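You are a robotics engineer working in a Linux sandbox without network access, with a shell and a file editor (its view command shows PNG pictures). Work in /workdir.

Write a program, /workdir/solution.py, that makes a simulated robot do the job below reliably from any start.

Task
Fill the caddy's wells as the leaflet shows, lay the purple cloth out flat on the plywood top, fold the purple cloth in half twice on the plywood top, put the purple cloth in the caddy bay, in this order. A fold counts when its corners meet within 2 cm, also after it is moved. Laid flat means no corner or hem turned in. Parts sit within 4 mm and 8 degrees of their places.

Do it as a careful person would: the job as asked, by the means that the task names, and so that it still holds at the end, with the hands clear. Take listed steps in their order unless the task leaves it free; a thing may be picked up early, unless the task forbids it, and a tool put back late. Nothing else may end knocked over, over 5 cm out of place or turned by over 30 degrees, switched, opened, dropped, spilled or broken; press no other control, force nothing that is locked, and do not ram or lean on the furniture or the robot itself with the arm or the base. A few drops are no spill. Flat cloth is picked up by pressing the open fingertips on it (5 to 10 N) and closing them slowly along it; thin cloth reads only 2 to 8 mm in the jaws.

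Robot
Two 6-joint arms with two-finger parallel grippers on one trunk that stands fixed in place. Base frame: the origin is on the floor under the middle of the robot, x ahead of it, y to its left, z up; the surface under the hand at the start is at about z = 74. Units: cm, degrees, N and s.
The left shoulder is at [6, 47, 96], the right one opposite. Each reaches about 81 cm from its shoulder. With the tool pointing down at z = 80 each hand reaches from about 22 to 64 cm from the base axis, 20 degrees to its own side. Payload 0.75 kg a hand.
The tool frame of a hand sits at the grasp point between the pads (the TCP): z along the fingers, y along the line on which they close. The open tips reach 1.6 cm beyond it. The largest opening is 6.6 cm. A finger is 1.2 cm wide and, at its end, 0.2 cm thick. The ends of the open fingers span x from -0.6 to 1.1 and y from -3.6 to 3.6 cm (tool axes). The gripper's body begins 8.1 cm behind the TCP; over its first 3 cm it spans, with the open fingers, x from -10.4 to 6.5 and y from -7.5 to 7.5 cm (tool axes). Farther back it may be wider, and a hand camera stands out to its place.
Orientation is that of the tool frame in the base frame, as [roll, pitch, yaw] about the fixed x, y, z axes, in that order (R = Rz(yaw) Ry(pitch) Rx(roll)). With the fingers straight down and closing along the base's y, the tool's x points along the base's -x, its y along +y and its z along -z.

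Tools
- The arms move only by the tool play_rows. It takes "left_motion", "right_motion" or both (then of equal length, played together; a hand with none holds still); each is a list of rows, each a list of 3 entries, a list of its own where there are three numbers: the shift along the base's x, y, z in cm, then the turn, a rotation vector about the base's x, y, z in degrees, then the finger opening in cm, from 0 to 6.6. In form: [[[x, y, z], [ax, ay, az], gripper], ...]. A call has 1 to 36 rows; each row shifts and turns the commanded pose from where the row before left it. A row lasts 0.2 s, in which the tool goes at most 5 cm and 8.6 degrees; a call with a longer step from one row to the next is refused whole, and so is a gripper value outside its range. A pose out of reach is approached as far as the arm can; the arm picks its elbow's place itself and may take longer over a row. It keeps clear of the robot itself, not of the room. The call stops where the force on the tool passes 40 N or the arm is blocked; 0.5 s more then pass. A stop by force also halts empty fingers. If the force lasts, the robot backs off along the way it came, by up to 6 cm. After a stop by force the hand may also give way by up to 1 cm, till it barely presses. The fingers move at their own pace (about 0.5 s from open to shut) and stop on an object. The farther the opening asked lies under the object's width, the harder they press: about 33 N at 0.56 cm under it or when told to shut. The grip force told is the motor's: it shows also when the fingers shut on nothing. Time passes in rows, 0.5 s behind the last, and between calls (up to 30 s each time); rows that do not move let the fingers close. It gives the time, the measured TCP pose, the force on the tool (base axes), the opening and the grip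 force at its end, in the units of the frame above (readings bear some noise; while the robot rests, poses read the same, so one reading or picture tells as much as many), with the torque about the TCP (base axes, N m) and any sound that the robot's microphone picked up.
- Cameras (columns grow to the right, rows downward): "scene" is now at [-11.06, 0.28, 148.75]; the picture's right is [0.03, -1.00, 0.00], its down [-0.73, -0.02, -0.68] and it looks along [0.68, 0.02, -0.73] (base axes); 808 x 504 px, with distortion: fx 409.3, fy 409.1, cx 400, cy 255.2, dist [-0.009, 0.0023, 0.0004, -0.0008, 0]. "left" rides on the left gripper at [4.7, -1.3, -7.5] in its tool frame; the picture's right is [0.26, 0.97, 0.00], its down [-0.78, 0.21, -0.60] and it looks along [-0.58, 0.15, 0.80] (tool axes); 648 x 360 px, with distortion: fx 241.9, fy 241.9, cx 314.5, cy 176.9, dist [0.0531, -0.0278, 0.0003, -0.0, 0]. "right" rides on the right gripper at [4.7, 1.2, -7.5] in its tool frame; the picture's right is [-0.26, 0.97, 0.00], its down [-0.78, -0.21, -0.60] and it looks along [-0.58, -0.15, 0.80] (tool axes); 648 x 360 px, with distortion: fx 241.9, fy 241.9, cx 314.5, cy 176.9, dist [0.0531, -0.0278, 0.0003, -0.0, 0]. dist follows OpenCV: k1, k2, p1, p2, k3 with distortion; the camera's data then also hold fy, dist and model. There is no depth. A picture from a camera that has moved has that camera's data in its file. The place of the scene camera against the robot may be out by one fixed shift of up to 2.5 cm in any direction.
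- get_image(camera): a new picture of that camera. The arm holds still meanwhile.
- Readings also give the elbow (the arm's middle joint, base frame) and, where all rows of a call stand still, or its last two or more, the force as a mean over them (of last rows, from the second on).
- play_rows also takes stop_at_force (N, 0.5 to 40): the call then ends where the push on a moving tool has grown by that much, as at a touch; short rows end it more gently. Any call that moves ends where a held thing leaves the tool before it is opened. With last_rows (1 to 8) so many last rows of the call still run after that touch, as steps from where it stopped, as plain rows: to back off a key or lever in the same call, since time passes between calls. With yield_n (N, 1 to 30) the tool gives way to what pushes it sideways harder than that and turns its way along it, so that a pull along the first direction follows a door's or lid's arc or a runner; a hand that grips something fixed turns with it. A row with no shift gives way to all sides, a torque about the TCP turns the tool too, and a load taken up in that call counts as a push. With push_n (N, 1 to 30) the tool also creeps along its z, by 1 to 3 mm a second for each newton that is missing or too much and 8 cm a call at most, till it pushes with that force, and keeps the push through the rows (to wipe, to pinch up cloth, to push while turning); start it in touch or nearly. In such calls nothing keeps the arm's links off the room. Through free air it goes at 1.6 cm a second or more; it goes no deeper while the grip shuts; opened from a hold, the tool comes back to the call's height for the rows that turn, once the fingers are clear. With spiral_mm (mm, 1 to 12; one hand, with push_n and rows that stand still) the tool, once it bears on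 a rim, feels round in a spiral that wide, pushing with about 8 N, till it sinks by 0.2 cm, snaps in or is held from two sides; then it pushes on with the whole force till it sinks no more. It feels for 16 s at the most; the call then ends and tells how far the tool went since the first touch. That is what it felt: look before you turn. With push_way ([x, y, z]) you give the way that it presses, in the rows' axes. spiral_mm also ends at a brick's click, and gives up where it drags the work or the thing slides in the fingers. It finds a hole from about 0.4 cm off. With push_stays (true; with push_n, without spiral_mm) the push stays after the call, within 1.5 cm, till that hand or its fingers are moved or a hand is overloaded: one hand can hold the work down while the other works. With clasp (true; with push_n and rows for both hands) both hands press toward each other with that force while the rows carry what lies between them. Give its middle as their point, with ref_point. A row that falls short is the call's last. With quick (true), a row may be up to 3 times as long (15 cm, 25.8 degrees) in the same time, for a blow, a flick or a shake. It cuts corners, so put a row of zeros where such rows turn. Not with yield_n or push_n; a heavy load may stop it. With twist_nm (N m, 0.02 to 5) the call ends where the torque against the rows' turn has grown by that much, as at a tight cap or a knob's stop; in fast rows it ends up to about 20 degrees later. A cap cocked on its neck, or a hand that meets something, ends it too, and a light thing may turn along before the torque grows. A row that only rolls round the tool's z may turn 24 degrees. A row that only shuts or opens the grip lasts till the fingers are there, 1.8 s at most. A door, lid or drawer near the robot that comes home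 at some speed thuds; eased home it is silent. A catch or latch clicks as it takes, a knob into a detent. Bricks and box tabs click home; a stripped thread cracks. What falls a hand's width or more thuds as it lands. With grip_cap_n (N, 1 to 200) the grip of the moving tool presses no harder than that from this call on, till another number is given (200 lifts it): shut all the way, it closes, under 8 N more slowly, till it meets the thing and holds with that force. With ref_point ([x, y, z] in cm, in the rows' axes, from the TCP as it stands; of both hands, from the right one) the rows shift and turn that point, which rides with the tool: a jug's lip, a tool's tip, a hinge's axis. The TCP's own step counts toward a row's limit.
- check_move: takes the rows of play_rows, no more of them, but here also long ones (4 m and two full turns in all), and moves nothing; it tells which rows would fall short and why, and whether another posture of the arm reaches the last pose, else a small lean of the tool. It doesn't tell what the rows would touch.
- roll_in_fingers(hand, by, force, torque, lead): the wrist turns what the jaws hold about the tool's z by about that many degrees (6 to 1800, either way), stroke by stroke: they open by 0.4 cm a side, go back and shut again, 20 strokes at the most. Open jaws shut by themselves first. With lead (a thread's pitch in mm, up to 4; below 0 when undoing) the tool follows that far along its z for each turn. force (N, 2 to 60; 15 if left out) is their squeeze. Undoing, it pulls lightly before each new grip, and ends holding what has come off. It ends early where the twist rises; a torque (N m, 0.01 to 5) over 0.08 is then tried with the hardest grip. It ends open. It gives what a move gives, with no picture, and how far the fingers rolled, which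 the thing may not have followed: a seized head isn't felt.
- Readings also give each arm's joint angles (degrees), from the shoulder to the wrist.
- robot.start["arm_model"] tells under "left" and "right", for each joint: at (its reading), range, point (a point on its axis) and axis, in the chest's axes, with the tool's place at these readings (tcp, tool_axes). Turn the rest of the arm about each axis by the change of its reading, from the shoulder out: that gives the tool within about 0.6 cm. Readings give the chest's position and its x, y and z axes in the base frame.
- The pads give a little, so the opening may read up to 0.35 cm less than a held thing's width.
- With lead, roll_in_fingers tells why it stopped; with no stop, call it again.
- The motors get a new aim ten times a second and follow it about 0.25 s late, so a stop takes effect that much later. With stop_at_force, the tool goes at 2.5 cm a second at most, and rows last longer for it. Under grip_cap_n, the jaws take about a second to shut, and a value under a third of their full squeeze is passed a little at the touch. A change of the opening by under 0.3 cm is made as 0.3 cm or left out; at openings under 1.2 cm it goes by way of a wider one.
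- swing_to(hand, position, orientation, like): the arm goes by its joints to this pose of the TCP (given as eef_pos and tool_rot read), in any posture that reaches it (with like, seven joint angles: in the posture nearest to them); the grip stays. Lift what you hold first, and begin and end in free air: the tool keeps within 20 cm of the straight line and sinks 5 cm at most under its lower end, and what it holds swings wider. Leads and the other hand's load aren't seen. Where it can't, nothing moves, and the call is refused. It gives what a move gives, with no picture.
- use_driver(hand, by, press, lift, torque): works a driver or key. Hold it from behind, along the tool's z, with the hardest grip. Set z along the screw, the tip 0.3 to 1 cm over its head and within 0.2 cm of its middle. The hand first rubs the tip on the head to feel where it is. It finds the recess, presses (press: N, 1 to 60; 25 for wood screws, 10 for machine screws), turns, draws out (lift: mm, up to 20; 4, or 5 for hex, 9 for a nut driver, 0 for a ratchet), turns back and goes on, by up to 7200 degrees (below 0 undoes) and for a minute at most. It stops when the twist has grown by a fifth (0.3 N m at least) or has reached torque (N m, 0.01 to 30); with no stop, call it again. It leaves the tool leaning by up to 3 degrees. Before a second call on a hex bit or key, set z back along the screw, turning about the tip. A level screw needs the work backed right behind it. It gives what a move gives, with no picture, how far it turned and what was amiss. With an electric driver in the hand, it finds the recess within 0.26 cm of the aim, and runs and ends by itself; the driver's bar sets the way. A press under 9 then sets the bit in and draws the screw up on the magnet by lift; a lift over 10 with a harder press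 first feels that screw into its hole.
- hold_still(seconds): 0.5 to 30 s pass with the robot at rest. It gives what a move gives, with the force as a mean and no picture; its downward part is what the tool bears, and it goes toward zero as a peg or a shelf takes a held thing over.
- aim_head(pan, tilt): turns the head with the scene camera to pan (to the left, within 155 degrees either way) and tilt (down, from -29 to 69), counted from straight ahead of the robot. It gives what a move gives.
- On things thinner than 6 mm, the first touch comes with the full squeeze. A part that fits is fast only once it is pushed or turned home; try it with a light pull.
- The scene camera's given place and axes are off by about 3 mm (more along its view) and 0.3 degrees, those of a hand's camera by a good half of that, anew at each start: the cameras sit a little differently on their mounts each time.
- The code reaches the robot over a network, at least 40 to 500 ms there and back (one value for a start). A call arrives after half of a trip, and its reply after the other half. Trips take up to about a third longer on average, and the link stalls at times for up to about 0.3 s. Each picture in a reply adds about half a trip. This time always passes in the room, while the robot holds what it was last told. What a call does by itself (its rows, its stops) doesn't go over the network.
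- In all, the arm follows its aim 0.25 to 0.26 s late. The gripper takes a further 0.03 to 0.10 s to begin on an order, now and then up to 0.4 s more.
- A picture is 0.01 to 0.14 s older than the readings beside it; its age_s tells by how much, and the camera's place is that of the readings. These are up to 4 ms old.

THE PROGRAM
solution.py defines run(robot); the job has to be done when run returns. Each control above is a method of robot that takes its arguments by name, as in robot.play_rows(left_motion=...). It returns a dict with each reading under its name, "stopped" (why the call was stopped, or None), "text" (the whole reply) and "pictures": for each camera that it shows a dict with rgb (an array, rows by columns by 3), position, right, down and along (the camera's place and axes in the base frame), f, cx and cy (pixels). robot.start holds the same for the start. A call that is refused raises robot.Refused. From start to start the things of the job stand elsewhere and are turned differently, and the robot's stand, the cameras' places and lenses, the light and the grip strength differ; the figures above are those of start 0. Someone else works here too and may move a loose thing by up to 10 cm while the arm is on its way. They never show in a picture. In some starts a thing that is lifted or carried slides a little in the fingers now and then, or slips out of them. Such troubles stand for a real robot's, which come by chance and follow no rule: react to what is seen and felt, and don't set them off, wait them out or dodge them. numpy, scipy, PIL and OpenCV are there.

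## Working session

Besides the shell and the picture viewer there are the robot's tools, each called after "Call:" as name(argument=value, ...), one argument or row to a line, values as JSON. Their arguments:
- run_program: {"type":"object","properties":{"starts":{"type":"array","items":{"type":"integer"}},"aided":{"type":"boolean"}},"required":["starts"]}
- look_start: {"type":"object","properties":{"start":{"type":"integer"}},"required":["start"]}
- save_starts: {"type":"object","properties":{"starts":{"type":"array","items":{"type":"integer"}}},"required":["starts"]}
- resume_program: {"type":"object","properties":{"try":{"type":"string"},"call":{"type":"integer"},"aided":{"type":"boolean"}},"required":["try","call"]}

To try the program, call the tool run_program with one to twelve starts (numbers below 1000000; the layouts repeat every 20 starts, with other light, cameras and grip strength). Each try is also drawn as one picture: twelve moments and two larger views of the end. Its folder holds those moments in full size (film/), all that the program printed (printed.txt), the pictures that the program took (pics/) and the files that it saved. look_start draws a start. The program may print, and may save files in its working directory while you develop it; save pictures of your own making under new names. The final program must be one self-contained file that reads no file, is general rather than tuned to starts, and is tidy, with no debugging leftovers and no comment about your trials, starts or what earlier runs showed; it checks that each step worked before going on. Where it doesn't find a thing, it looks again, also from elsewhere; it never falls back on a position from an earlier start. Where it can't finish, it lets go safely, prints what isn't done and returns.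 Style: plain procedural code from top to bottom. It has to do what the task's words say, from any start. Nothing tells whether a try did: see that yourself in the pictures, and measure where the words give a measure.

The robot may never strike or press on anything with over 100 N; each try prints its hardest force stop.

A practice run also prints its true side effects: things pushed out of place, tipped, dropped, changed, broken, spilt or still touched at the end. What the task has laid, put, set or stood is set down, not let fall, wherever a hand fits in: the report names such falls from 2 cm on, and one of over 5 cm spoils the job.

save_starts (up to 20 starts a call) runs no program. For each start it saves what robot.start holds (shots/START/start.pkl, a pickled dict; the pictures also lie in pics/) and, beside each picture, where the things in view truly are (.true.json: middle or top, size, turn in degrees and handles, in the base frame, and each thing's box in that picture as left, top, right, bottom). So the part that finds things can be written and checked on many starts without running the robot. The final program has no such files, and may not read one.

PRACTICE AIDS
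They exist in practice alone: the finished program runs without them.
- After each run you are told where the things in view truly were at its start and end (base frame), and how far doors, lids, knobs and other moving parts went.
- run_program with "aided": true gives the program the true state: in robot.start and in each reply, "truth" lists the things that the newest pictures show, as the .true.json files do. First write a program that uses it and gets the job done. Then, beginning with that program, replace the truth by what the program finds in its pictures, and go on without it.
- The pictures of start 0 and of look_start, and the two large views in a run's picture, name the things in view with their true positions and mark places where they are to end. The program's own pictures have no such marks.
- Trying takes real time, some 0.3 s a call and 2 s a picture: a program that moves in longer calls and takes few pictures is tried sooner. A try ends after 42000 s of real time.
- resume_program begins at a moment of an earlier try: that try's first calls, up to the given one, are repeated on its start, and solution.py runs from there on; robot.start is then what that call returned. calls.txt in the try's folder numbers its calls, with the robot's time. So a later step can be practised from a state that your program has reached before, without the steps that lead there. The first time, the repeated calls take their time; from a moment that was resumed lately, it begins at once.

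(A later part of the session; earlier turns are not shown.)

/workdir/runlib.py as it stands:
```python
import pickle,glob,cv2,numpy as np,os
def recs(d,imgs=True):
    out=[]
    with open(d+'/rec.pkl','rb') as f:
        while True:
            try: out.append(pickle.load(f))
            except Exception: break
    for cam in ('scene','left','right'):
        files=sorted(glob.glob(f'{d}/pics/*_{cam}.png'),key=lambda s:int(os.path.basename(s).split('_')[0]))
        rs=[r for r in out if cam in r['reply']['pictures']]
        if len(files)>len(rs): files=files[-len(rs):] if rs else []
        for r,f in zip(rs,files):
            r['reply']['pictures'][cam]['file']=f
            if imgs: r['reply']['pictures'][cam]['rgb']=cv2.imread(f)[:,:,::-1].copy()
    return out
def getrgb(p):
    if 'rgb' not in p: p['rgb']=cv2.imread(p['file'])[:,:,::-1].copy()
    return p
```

```bash
cd /workdir && cat src/clothsee.py src/room.py exp_i1.py; cat kv.py rv.py; cat runs/026_start0/log.txt | cut -c1-260 | tail -50
```

```text
# -------------------------------------------------------- seeing the cloth

CLOTH_SIDE = 30.0


def neutral_of(cam):
    """The camera's colour cast, read from the grey things in the picture."""
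    values = tints(cam, 0)[::3, ::3].reshape(-1, 2)
    neutral = np.zeros(2)
    for width in (0.2, 0.12, 0.08):
        near = values[np.linalg.norm(values - neutral, axis=1) < width]
        if len(near) > 100:
            neutral = np.median(near, 0)
    return neutral.astype(np.float32)


def purple_mask(cam):
    """The pixels of the largest purple thing in the picture."""
    red, blue = np.moveaxis(tints(cam, neutral_of(cam)), 2, 0)
    loose = cv2.morphologyEx(((blue > 0.08) & (red > 0.03)).astype(np.uint8), cv2.MORPH_OPEN, np.ones((2, 2), np.uint8))
    loose = np.roll(loose, (-1, -1), (0, 1)) | loose
    loose &= ((blue > 0.08) & (red > 0.03))
    count, labels = cv2.connectedComponents(cv2.morphologyEx(loose, cv2.MORPH_CLOSE, np.ones((3, 3), np.uint8)))
    sure = np.bincount(labels[(blue > 0.3) & (red > 0.14) & (red < blue + 0.15)], minlength=count)
    sure[0] = 0
    return ndimage.binary_fill_holes((sure > max(40, 0.15 * sure.max()))[labels]).astype(np.uint8)


def outline_of(cam, z):
    """The cloth's outline on the level plane z: points 0.25 cm apart, anticlockwise; None if it isn't in view."""
    smooth = cv2.GaussianBlur(cv2.resize(purple_mask(cam) * 255, None, fx=3, fy=3, interpolation=cv2.INTER_LINEAR), (0, 0), 1.2)
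    contours, _ = cv2.findContours((smooth > 110).astype(np.uint8), cv2.RETR_EXTERNAL, cv2.CHAIN_APPROX_NONE)
    if not contours:
        return None
    points = on_plane(cam, (max(contours, key=cv2.contourArea)[:, 0] - 1) / 3, z)[:, :2]
    if cv2.contourArea(points.astype(np.float32), True) < 0:
        points = points[::-1]
    points = ndimage.gaussian_filter1d(points, 1.5, axis=0, mode="wrap")
    along = np.r_[0, np.cumsum(np.linalg.norm(np.roll(points, -1, 0) - points, axis=1))]
    steps = np.arange(0, along[-1], 0.25)
    return np.stack([np.interp(steps, along[:-1], points[:, k], period=along[-1]) for k in (0, 1)], 1)


def area_of(outline):
    return cv2.contourArea(outline.astype(np.float32))


def middle_of(outline):
    moments = cv2.moments(outline.astype(np.float32))
    return np.array([moments["m10"], moments["m01"]]) / max(moments["m00"], 1e-6)


def tips_of(outline, arm=3.5, bluntest=142):
    """The outline's outward corners: place, opening angle and the direction into the cloth."""
    span = int(arm / 0.25)
    ahead, behind = np.roll(outline, -span, 0) - outline, np.roll(outline, span, 0) - outline
    angle = np.degrees(np.arctan2(ahead[:, 0] * behind[:, 1] - ahead[:, 1] * behind[:, 0], np.sum(ahead * behind, 1))) % 360
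    found = np.flatnonzero((angle == ndimage.minimum_filter1d(angle, span + 1, mode="wrap")) & (angle < bluntest))
    return [{"xy": outline[k], "angle": float(angle[k]), "inward": heading(ahead[k]) + angle[k] / 2, "index": int(k)}
            for k in found]


def squares_for(outline, seen):
    """Where the cloth would lie with its flaps opened, as middles and yaws: the likeliest first, then those nearly as likely."""
    tangent = np.roll(outline, -4, 0) - np.roll(outline, 4, 0)
    tangent /= np.maximum(np.linalg.norm(tangent, axis=1, keepdims=True), 1e-6)
    half, found = CLOTH_SIDE / 2, []
    for yaw in np.arange(-45, 45, 1.0):
        points, along = turned(outline, -yaw), np.abs(turned(tangent, -yaw))
        choices = []
        for values, slant in zip(points.T, along.T):
            shifts = np.array([values.min() + half, values.max() - half])[:, None] + np.outer([1, -1], np.arange(-0.2, 1.5, 0.1))
            beyond = np.abs(values - shifts[..., None]) - half
            on_hems = 0.25 * np.sum(np.exp(-(beyond / 0.7) ** 2) * (slant < 0.3) * seen - np.clip(beyond - 0.8, 0, 3), -1)
            choices.append([(merits.max(), tried[np.argmax(merits)]) for merits, tried in zip(on_hems, shifts)])
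        found += [(a + b, yaw, x, y) for a, x in choices[0] for b, y in choices[1]]
    found.sort(reverse=True)
    return [(turned([x, y], yaw), yaw) for score, yaw, x, y in found
            if score > found[0][0] - 5 and not 0 < abs(wrap(yaw - found[0][1], 90)) < 5]


def normals_of(outline, span=12):
    ahead = np.roll(outline, -span, 0) - np.roll(outline, span, 0)
    return turned(ahead / np.maximum(np.linalg.norm(ahead, axis=1, keepdims=True), 1e-6), -90)


def lacks_of(outline, middle, yaw):
    """How far each point of the outline has to move outward to get to this square's hems."""
    points, normals = turned(outline - middle, -yaw), turned(normals_of(outline), -yaw)
    return np.maximum(np.min((CLOTH_SIDE / 2 - np.sign(normals) * points) / np.maximum(np.abs(normals), 1e-3), 1), 0)


def depths_in(outline, points):
    contour = outline.astype(np.float32)
    return np.array([cv2.pointPolygonTest(contour, (float(x), float(y)), True) for x, y in points])


def look_at_cloth(job):
    """The cloth's outline as the head sees it with the hands out of the way; None if it isn't found."""
    rot = tool_rot(np.clip(heading(-aimed_pose(job, "left")[1][:, 0]), -60, 60))
    cross_to(job, "left", (PARK["left"] + [4, 0, -2], rot), rest=2)
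    resync(job, ["left"])
    cam = scene_look(job)
    return outline_of(cam, job["table"] + 0.2)


def close_outline(job, hand, target, distance, rot):
    """The cloth's outline in the hand's camera, which looks at target, and which of its points are true edges."""
    poses = [viewing_pose(job, hand, at_height(target, job["table"]), distance, tool_rot(heading(-rot[:, 0]), tilt))
             for tilt in sorted(range(-30, 41, 5), key=abs)]
    cross_to(job, hand, max(poses, key=lambda pose: min(joint_margin(joints_at(job, hand, *pose)), 2)), FULL_OPEN, rest=2)
    resync(job, [hand])
    return outline_in_hand(job, hand)


def outline_in_hand(job, hand):
    cam = hand_look(job, hand)
    outline = outline_of(cam, job["table"] + 0.2)
    if outline is None:
        return np.zeros((0, 2)), np.zeros(0, bool)
    cam["hidden"] = cv2.dilate(cam["hidden"], np.ones((7, 7), np.uint8))
    seen = visible(cam, project(cam, np.c_[outline, np.full(len(outline), job["table"] + 0.2)]))
    return outline, ndimage.minimum_filter1d(seen, 5, mode="wrap")


# ------------------------------------------- the top and what stands on it

LEAFLET_HEIGHT, LEAFLET_LEAN = 26.0, 23.0
PLATFORM = ((-40.0, -80.0, 0.0), (20.0, 80.0, 83.0))


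def beside_caddy(job):
    """Points of the top that lie to both sides of the caddy."""
    local = lattice(np.arange(-8, 17), np.r_[-28:-12, 13:29], [0])
    return job["caddy"]["pos"] + local @ rot_z(job["caddy"]["yaw"]).T


def largest_patch(mask):
    count, labels, stats, _ = cv2.connectedComponentsWithStats(mask.astype(np.uint8))
    return labels == 1 + np.argmax(stats[1:, cv2.CC_STAT_AREA]) if count > 1 else labels > 0


def caddy_mask(job, cam):
    mask = np.zeros(cam["rgb"].shape[:2], np.uint8)
    corners = lattice([-1, 1], [-1, 1], [0, 1]) * [*CADDY_HALF, CADDY_HEIGHT]
    blot(mask, cam, job["caddy"]["pos"] + corners @ rot_z(job["caddy"]["yaw"]).T, 2)
    return mask > 0


def find_top(job, cam):
    """The corners of the visible top, anticlockwise, and the two ends of the leaflet's foot."""
    cell, first = 0.5, np.array([10.0, -90.0])
    classes = colour_classes(cam)
    classes[caddy_mask(job, cam)] = UNSEEN
    pixels = top_view(cam, classes, (first[0], 120), (first[1], 100), job["table"], cell)[2]
    classes = cv2.remap(classes, pixels, None, cv2.INTER_NEAREST, borderValue=UNSEEN)
    wood = cv2.morphologyEx((classes == WOOD).astype(np.uint8), cv2.MORPH_OPEN, np.ones((9, 9)))
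    count, labels, stats, _ = cv2.connectedComponentsWithStats(wood)
    areas = stats[:, cv2.CC_STAT_AREA] * (np.arange(count) > 0)
    if areas.max() * cell ** 2 < 1000:
        return False
    hull = cv2.approxPolyDP(cv2.convexHull(np.argwhere((areas > 0.15 * areas.max())[labels]).astype(np.int32)), 2.0, True)[:, 0]
    job["top"] = first + cell * hull
    covered = cv2.fillConvexPoly(np.zeros_like(wood), hull[:, ::-1], 1) & (1 - wood) & ~np.isin(classes, (UNSEEN, PURPLE))
    sheet = largest_patch(cv2.morphologyEx(covered, cv2.MORPH_OPEN, np.ones((5, 23))))
    columns = np.flatnonzero(sheet.any(0))
    rows = np.argmax(sheet[:, columns], 0)
    clear = (classes[rows - 2, columns] == WOOD) & np.isin(classes[rows + 2, columns], (GREY, PALE))
    job["leaflet"] = None
    if sheet.sum() * cell ** 2 > 200 and clear.sum() > 12:
        far = int(np.percentile(np.argwhere(sheet)[:, 0], 85))
        sides = [at_height(first + cell * np.array([far, column]), job["table"]) for column in np.flatnonzero(sheet[far])[[0, -1]]]
        job["leaflet"] = leaflet_foot(cam, first + cell * np.c_[rows, columns][clear], sides)
    return True


def leaflet_foot(cam, points, sides):
    """The ends of the leaflet's foot, from points on it and from where its two sides cover the top."""
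    agreeing = [np.abs(turned(points - point, -yaw)[:, 0]) < 0.6 for point in points[::2] for yaw in range(-40, 41, 2)]
    points = points[max(agreeing, key=np.sum)]
    middle = at_height(points.mean(0), sides[0][2])
    along = unit([np.polyfit(points[:, 1], points[:, 0], 1)[0], 1, 0])
    normal = np.cross(along, UP) - UP * math.tan(math.radians(LEAFLET_LEAN))
    hits = [cam["pos"] + (side - cam["pos"]) * (normal @ (middle - cam["pos"])) / (normal @ (side - cam["pos"])) for side in sides]
    return np.array([middle + along * (along @ (hit - middle)) for hit in hits])[:, :2]


def inside_top(job, points):
    """How far inside the top's edges the points lie."""
    sides = np.roll(job["top"], -1, 0) - job["top"]
    inward = turned(sides / np.linalg.norm(sides, axis=1, keepdims=True), 90)
    return np.min(points[..., :2] @ inward.T - np.sum(inward * job["top"], 1), axis=-1)


def near_edge(job):
    """The x of the top's near edge. The picture adds its front face to it, or hides it; but it lies before the caddy."""
    return min(job["top"][:, 0].min() + 2.5, job["caddy"]["pos"][0] - CADDY_HALF[0] - 3.5)


def leaflet_distance(job, points):
    """Distance to the leaflet, which leans back from its foot."""
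    if job["leaflet"] is None:
        return np.full(points.shape[:-1], np.inf)
    right, left = job["leaflet"]
    local = (points - at_height(right, job["table"])) @ rot_z(heading(left - right) - 90)
    local[..., 0] -= np.clip(local[..., 2], 0, LEAFLET_HEIGHT) * math.tan(math.radians(LEAFLET_LEAN))
    return box_distance(local, (0, -0.5, -5), (22, np.linalg.norm(left - right) + 0.5, LEAFLET_HEIGHT))


def caddy_local(job, points):
    return (points - job["caddy"]["pos"]) @ rot_z(job["caddy"]["yaw"])


def bay_distance(local):
    return box_distance(local, (WALL - CADDY_HALF[0], WALL - CADDY_HALF[1], BAY_FLOOR), (BAY_END, CADDY_HALF[1] - WALL, 50))


def caddy_distance(job, points):
    local = caddy_local(job, points)
    return np.maximum(box_distance(local, (-CADDY_HALF[0], -CADDY_HALF[1], -5), (*CADDY_HALF, CADDY_HEIGHT)),
                      -bay_distance(local))


def well_pose(job, name):
    return caddy_point(job["caddy"], *WELLS[name][0], BAY_FLOOR), rot_z(job["caddy"]["yaw"])


def part_poses(job, without=None):
    """Where each part that is known stands or lies."""
    poses = job["loose"] | {name: well_pose(job, name) for name in job["seated"]}
    return {name: pose for name, pose in poses.items() if name != without}


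def part_distance(name, pos, rot, points):
    local = (points - pos) @ rot
    return np.min([piece_distance(piece, local) for piece in PARTS[name]], 0)


def clearance(job, points, without=None):
    """The distance from each point to the nearest thing, the top and the caddy left out."""
    points = np.asarray(points, np.float32)
    least = np.minimum(leaflet_distance(job, points) - 0.7, box_distance(points, *PLATFORM) - 0.5)
    for name, (pos, rot) in part_poses(job, without).items():
        middle = pos + rot[:, 2] * PARTS[name][-1][2] / 2
        near = np.sum((points - middle.astype(np.float32)) ** 2, -1) < 10.0 ** 2
        least[near] = np.minimum(least[near], part_distance(name, pos, rot, points[near]))
    return np.minimum(least, 4.0)


def ground_clearance(job, points):
    return np.minimum(points[..., 2] - job["table"], caddy_distance(job, points))


# A finger at several depths along the tool's z: the span of its x, and its thickness.
FINGER_SECTIONS = [(1.6, 0.1, 1.1, 0.25), (0.6, -0.3, 1.3, 0.55), (-0.5, -0.6, 1.5, 0.9), (-1.7, -0.6, 1.8, 1.3),
                   (-3.0, -0.6, 2.1, 1.75), (-4.5, -0.6, 2.7, 2.3), (-6.3, -1.2, 2.9, 2.7)]
BODY_POINTS = np.vstack([
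    lattice([-3, 0, 3], np.linspace(-7.5, 7.5, 9), [-8.1]), lattice([-3, 3], [-7.5, -4, 4, 7.5], [-11]),
    lattice([-3.5, 3.5], [-3.5, 0, 3.5], [-15, -20]),
    *[lattice([x], [-2.6, 0, 2.6], [z]) for x, z in ((3.7, -7.6), (5.6, -6.4), (6.6, -8.3), (6.0, -10.5))],
    *[lattice([x], [-2.8, 0, 2.8], [z]) for x, z in ((-5.5, -9), (-8, -8.5), (-10.4, -9.3), (-13, -11), (-16, -12.5), (-16, -15))]])


@functools.lru_cache(maxsize=64)
def hand_points(opening):
    """Points on the hand's surface, in the tool's axes."""
    finger = np.vstack([lattice(np.linspace(low, high, 3), [opening / 2, opening / 2 + thickness], [z])
                        for z, low, high, thickness in FINGER_SECTIONS])
    return np.vstack([finger, finger * [1, -1, 1], BODY_POINTS])


def run(robot):
    robot = _Spy(robot)
    job = new_job(robot)
    move_together(job, {h: [(PARK[h], tool_rot(0))] for h in HANDS}, step=4.8, turn=8)
    find_caddy(job)
    if robot.truth: _shift(job)
    calibrate(job, 'right')
    fill_wells(job)
    park(job, 'right')
    scene_look(job)
    note('END', job['seated'], [well_error(job, n) for n in PARTS])
# kv.py cols size RUNDIR[:a-b]... : every look of lay_flat with the move that followed and true corners
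from t36 import *
import re,ast
def looks(d):
    job,R=mkjob2(d);L=open('runs/'+d+'/log.txt').read().split('\n');out=[]
    sh=None
    for k,l in enumerate(L):
        m=re.match(r'\[(\d+) (\d+) \d+\] (SEE|FOLD1|FOLD2|BAY)',l)
        if not m: continue
        i=int(m[1]);r=R[i];plan=None;tip=None
        for l2 in L[k+1:]:
            if ' SEE ' in l2: break
            if ' plan ' in l2: plan=eval(l2[l2.index('[['):])
            if ' gathered ' in l2 and tip is None: tip=eval(l2[l2.index('[('):])[0][0]
        out.append((i,r,plan,tip))
    return job,R,out
def mkjob2(d):
    R=recs('runs/'+d,False)
    r=[r for r in R if r['name']=='get_image' and 'scene' in r['reply']['pictures']][0]
    for p in R[0]['reply']['pictures'].values(): getrgb(p)
    rob=types.SimpleNamespace(start=R[0]['reply'],aim_head=lambda **k:R[0]['reply'],get_image=lambda camera:(getrgb(r['reply']['pictures']['scene']),r['reply'])[1])
    job=new_job(rob);assert find_caddy(job);job['seated']=set(PARTS)
    T={t['name']:t for x in R[:6] for t in x['reply'].get('truth',[])}
    job['shift']=job['caddy']['pos']-at_height(T['care kit caddy']['centre'],74) if 'care kit caddy' in T else job['caddy']['pos']-at_height(np.add(T['caddy bay']['top'][:2],[6.4,0]),74) if 'caddy bay' in T else np.zeros(3)
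    return job,R
def ktile(job,r,plan,tip,label,size,half=23):
    cam=moved(camera_of(getrgb(r['reply']['pictures']['scene'])),job['scene_error']);o=outline_of(cam,74.2)
    c=(o.max(0)+o.min(0))/2;cell=2*half/size
    im=top_view(cam,cam['rgb'],(c[0]-half,c[0]+half-cell/2),(c[1]-half,c[1]+half-cell/2),74.3,cell)[0][::-1,::-1].copy()
    m=purple_mask(cam)>0;g=np.percentile(cam['rgb'][m].mean(1),90)
    im=np.clip(im*(150/g),0,255).astype(np.uint8)
    px=lambda p:(int(round(size-1-(p[1]-c[1]+half)/cell)),int(round(size-1-(p[0]-c[0]+half)/cell)));pc=lambda z:px((z.real,z.imag))
    t=cloth_of(r)
    if t:
        for j,p in enumerate(np.array(t['own_corners'])+job['shift']): cv2.putText(im,'ABCD'[j],tuple(np.add(px(p),(-3,4)).tolist()),0,.35,(0,200,0) if p[2]<74.35 else (255,0,0),1)
    if plan:
        cl=cloth_model(job,o,False);cv2.polylines(im,[np.array([px(p) for p in box_corners(*cl['square'],(30,30))])],True,(0,160,160),1)
        e=plan[0];cv2.circle(im,pc(e[0]),3,(255,0,0),1);cv2.line(im,pc(e[0]),pc(e[1]),(255,0,0),1)
    if tip: cv2.circle(im,px(tip),4,(255,255,0),1)
    cv2.putText(im,'%s %.2f'%(label,t['lies_open'] if t else 0),(3,12),0,.42,(0,0,0),1)
    return im
if __name__=='__main__':
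    cols,size=int(sys.argv[1]),int(sys.argv[2]);out=[]
    for a in sys.argv[3:]:
        d,*s=a.split(':');job,R,L=looks(d)
        if s: x,y=s[0].split('-');L=L[int(x):int(y)]
        out+=[ktile(job,r,p,t,'%s/%d'%(d.split('start')[1],i),size) for i,r,p,t in L]
    grid(out,cols)
# rv.py cols scale RUNDIR:rec[@x0,y0,x1,y1] ... : raw pictures of given records
from dev0 import *
cols,sc=int(sys.argv[1]),float(sys.argv[2]);out=[];C={}
for a in sys.argv[3:]:
    a,*crop=a.split('@');d,ii=a.split(':')
    R=C.setdefault(d,None) or recs('runs/'+d,False);C[d]=R
    for i in ii.split(','):
        for c,p in R[int(i)]['reply']['pictures'].items():
            im=getrgb(p)['rgb']
            if crop: x0,y0,x1,y1=map(int,crop[0].split(','));im=im[y0:y1,x0:x1]
            im=cv2.resize(im,None,fx=sc,fy=sc,interpolation=cv2.INTER_CUBIC);im=np.clip(im*(170/max(np.percentile(im.mean(2),90),1)),0,255).astype(np.uint8)
            cv2.putText(im,'%s/%s %s'%(d[9:],i,c),(3,12),0,.45,(255,255,0),1);out.append(im)
grid(out,cols)
[122 297 1765] FLAPS ridge 1 left tip [36.5, 32.5, 79.5] hold 3.39 B[12.0, -0.4, 0.0] C[-13.3, 1.5, 0.2] top 75.6
[122 297 1765] FLAPS ridge 1 right tip [38.3, 5.4, 78.3] hold 3.47 A[13.7, -1.0, 0.4] D[-13.5, -1.1, 0.1] top 75.6
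[124 299 1771] hem right -13.36 14.23 [-14.37, -14.48] width 27.59
[126 302 1777] hem left -13.72 13.83 [14.96, 14.95] width 27.55
[126 302 1777] SPOT right [38.96, 5.96] to corners [13.09, 28.42, 31.61, 14.23]
[126 302 1777] SPOT left [37.16, 32.92] to corners [31.52, 11.36, 14.05, 31.76]
[128 306 1790] touch [[0.05, -0.1, 0.54], [-0.04, 0.18, 0.39]]
[129 316 1913] gathered [([37.37, 32.72, 74.41], 0.88, [-2.5, -1.1, 14.7]), ([38.88, 7.07, 74.38], 0.32, [-7.8, -10.3, 14.6])]
[132 316 1925] FLAPS gathered 1 left tip [37.4, 32.8, 74.4] hold 0.88 B[9.9, -0.8, 0.0] C[-11.5, 2.0, 0.1] top 76.3
[132 316 1925] FLAPS gathered 1 right tip [38.8, 6.8, 74.4] hold 0.32 A[9.8, -2.7, 0.4] D[-11.4, -1.9, 0.1] top 76.3
[133 318 1947] carried [([37.3, 33.1, 79.0], 0.3), ([38.7, 6.6, 77.8], 0.32)]
[133 318 1947] FLAPS tent 1 left tip [37.3, 33.1, 79.0] hold 0.3 B[8.5, -1.1, 0.0] C[-10.7, 1.5, 0.2] top 80.0
[133 318 1947] FLAPS tent 1 right tip [38.7, 6.6, 77.8] hold 0.32 A[8.9, -2.4, 0.4] D[-10.7, -1.8, 0.2] top 80.0
[134 322 1986] carried [([49.8, 33.7, 84.3], 0.3), ([49.5, 7.2, 83.3], 0.32)]
[134 322 1986] FLAPS hang 1 left tip [49.8, 33.7, 84.3] hold 0.3 B[0.0, -0.9, 0.2] C[0.6, 1.3, 0.0] top 85.8
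[134 322 1986] FLAPS hang 1 right tip [49.5, 7.2, 83.3] hold 0.32 A[4.0, -1.7, 0.1] D[2.4, -0.4, 0.0] top 85.8
[135 325 2027] carried [([29.7, 33.9, 74.8], 0.3), ([30.6, 7.5, 74.5], 0.32)]
[135 325 2027] FLAPS laid 1 left tip [29.7, 33.9, 74.8] hold 0.3 B[10.9, -0.7, 0.2] C[11.4, 1.4, 0.0] top 76.0
[135 325 2027] FLAPS laid 1 right tip [30.6, 7.5, 74.5] hold 0.32 A[10.2, -2.5, 0.4] D[11.3, -1.9, 0.0] top 76.0
[140 338 2093] FOLD1 True (array([35.18108323, 20.28343374]), -0.0894317626953125, array([14.36097208, 30.04852722]))
[140 338 2093] GAPS fold1 [28.3, 29.6, 1.7, 2.2, 30.4, 27.5] [[40.4, 4.8, 74.5], [40.6, 33.1, 74.3], [41.1, 35.2, 74.1], [41.9, 5.6, 74.1]] top 76.1
[143 345 2110] touch [[-0.01, -0.21, 0.75]]
[144 348 2137] gathered [([35.51, 19.91, 74.45], 3.52, [1.0, -1.2, 16.9])]
[145 350 2150] FLAPS ridge 2 left tip [35.1, 20.2, 79.4] hold 3.5 A[5.8, -13.9, 0.5] B[5.8, 11.7, 0.2] C[6.3, 13.9, 0.0] D[7.1, -13.3, 0.0] top 76.5
[147 352 2156] strip -13.84 13.88 7.26
[147 352 2156] SPOT left [35.04, 20.6] to corners [15.45, 12.75, 14.94, 15.46]
[149 355 2165] touch [[-0.19, -0.28, 0.72]]
[150 357 2170] touch [[-0.14, 0.1, 0.83]]
[151 366 2295] gathered [([35.23, 20.64, 74.46], 0.83, [-2.7, 2.3, 15.6])]
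[153 366 2304] FLAPS gathered 2 left tip [35.2, 20.7, 74.5] hold 0.83 A[5.8, -12.4, 0.6] B[5.8, 9.4, 0.2] C[6.2, 11.5, 0.0] D[7.0, -11.9, 0.0] top 78.0
[154 370 2352] carried [([31.2, 30.8, 83.9], 0.75)]
[156 370 2359] FLAPS hang 2 left tip [31.2, 30.9, 83.9] hold 0.75 A[4.8, 1.3, 0.0] B[3.7, 2.4, 0.8] C[5.0, 3.6, 0.0] D[4.7, 2.9, 0.0] top 86.9
[157 374 2404] carried [([31.2, 8.9, 74.6], 0.74)]
[159 374 2410] FLAPS laid 2 left tip [31.3, 9.0, 74.6] hold 0.74 A[4.3, 12.2, 0.0] B[2.8, 11.3, 0.6] C[4.5, 13.0, 0.3] D[4.4, 12.9, 0.2] top 78.2
[163 383 2515] GAPS fold2 [1.8, 0.2, 0.7, 2.4, 0.9, 2.2] [[35.5, 21.8, 74.1], [34.0, 20.9, 74.7], [35.6, 22.6, 74.4], [35.5, 22.5, 74.2]] top 77.4
[165 388 2527] FOLD2 True (array([31.11347257, 14.22827813]), 13.936905860900879, array([14.78933462, 15.73123664]))
[165 388 2527] GAPS fold2 [1.8, 0.2, 0.7, 2.4, 0.9, 2.2] [[35.5, 21.8, 74.1], [34.0, 20.9, 74.7], [35.6, 22.6, 74.4], [35.5, 22.5, 74.2]] top 77.4
[165 388 2528] carrier [(np.float64(26.6), 'left', 6, 0), (np.float64(9.2), 'right', 10, 0)]
[167 395 2546] square -7.41 [14.79, 15.73]
[169 399 2556] touch [[0.08, -0.32, 0.67]]
[171 399 2559] FLAPS over 3 right tip [32.4, 8.8, 75.2] hold 6.0 A[6.1, 11.9, 0.0] B[4.5, 11.4, 0.6] C[6.4, 12.6, 0.3] D[6.3, 12.6, 0.1] top 77.4
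[172 403 2596] gathered [([32.85, 9.2, 74.64], 0.88, [3.0, 4.1, 12.0])]
[174 403 2604] FLAPS gathered 3 right tip [32.8, 9.1, 74.7] hold 0.88 A[5.7, 11.3, 0.0] B[5.1, 9.2, 0.5] C[6.1, 11.9, 0.2] D[5.8, 11.9, 0.2] top 77.8
[175 406 2643] carried [([35.0, -0.4, 82.0], 0.32)]
[175 406 2643] FLAPS lifted 3 right tip [35.0, -0.4, 82.0] hold 0.32 A[4.8, 8.2, 0.0] B[4.4, 6.0, 0.5] C[5.3, 8.7, 0.2] D[5.0, 8.8, 0.1] top 84.3
[176 409 2687] carried [([35.4, -14.0, 75.6], 0.32)]
[178 409 2696] FLAPS laid 3 right tip [35.4, -14.0, 75.5] hold 0.32 A[5.6, 11.4, 0.4] B[5.3, 8.8, 0.9] C[6.0, 11.4, 0.7] D[5.8, 11.5, 0.6] top 78.9
[182 416 2752] GAPS bay [2.7, 0.2, 0.3, 2.8, 0.5, 2.8] [[41.0, -2.6, 74.5], [40.7, -5.2, 75.0], [41.4, -2.5, 74.8], [41.2, -2.5, 74.7]] top 77.9
[185 422 2770] BAY True (array([35.41257817, -9.86556438]), -0.9350433349609375, array([16.0217095 , 15.86265449])) [34.92, -9.05]
[185 422 2770] GAPS bay [2.7, 0.2, 0.3, 2.8, 0.5, 2.8] [[41.0, -2.6, 74.5], [40.7, -5.2, 75.0], [41.4, -2.5, 74.8], [41.2, -2.5, 74.7]] top 77.9
```

```bash
cd /workdir && python3 - <<'E'
from dev0 import *
R=recs('runs/026_start0',False)
print([t for t in R[163]['reply']['truth'] if 'cloth' in t['name']])
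print([(i,list(r['reply']['pictures'])) for i,r in enumerate(R) if r['reply']['pictures'] and i>115])
E
python3 rv.py 2 1.4 026_start0:124,126,147,163,167,182; which gcc cc g++ clang tcc; python3 -c "import numba" 
```

```text
[{'name': 'purple cloth', 'centre': [30.1, 13.1, 74.6], 'corners': [[38.2, 7.1, 75.2], [35.4, 21.7, 74.4], [22.2, 18.2, 74.1], [26.0, 5.1, 75.8]], 'top_z': 77.4, 'own_corners': [[35.3, 20.9, 74.1], [33.8, 20.0, 74.7], [35.4, 21.7, 74.4], [35.3, 21.6, 74.2]], 'lies_open': 0.23}]
[(117, ['scene']), (124, ['right']), (126, ['left']), (130, ['left']), (131, ['right']), (132, ['scene']), (140, ['scene']), (147, ['left']), (152, ['left']), (153, ['scene']), (155, ['left']), (156, ['scene']), (158, ['left']), (159, ['scene']), (163, ['left']), (165, ['scene']), (167, ['right']), (170, ['right']), (171, ['scene']), (173, ['right']), (174, ['scene']), (177, ['right']), (178, ['scene']), (182, ['right']), (185, ['scene'])]which: no gcc in (/usr/local/sbin:/usr/local/bin:/usr/sbin:/usr/bin:/sbin:/bin)
which: no cc in (/usr/local/sbin:/usr/local/bin:/usr/sbin:/usr/bin:/sbin:/bin)
which: no g++ in (/usr/local/sbin:/usr/local/bin:/usr/sbin:/usr/bin:/sbin:/bin)
which: no clang in (/usr/local/sbin:/usr/local/bin:/usr/sbin:/usr/bin:/sbin:/bin)
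which: no tcc in (/usr/local/sbin:/usr/local/bin:/usr/sbin:/usr/bin:/sbin:/bin)
Traceback (most recent call last):
  File "<string>", line 1, in <module>
    import numba
ModuleNotFoundError: No module named 'numba'
```

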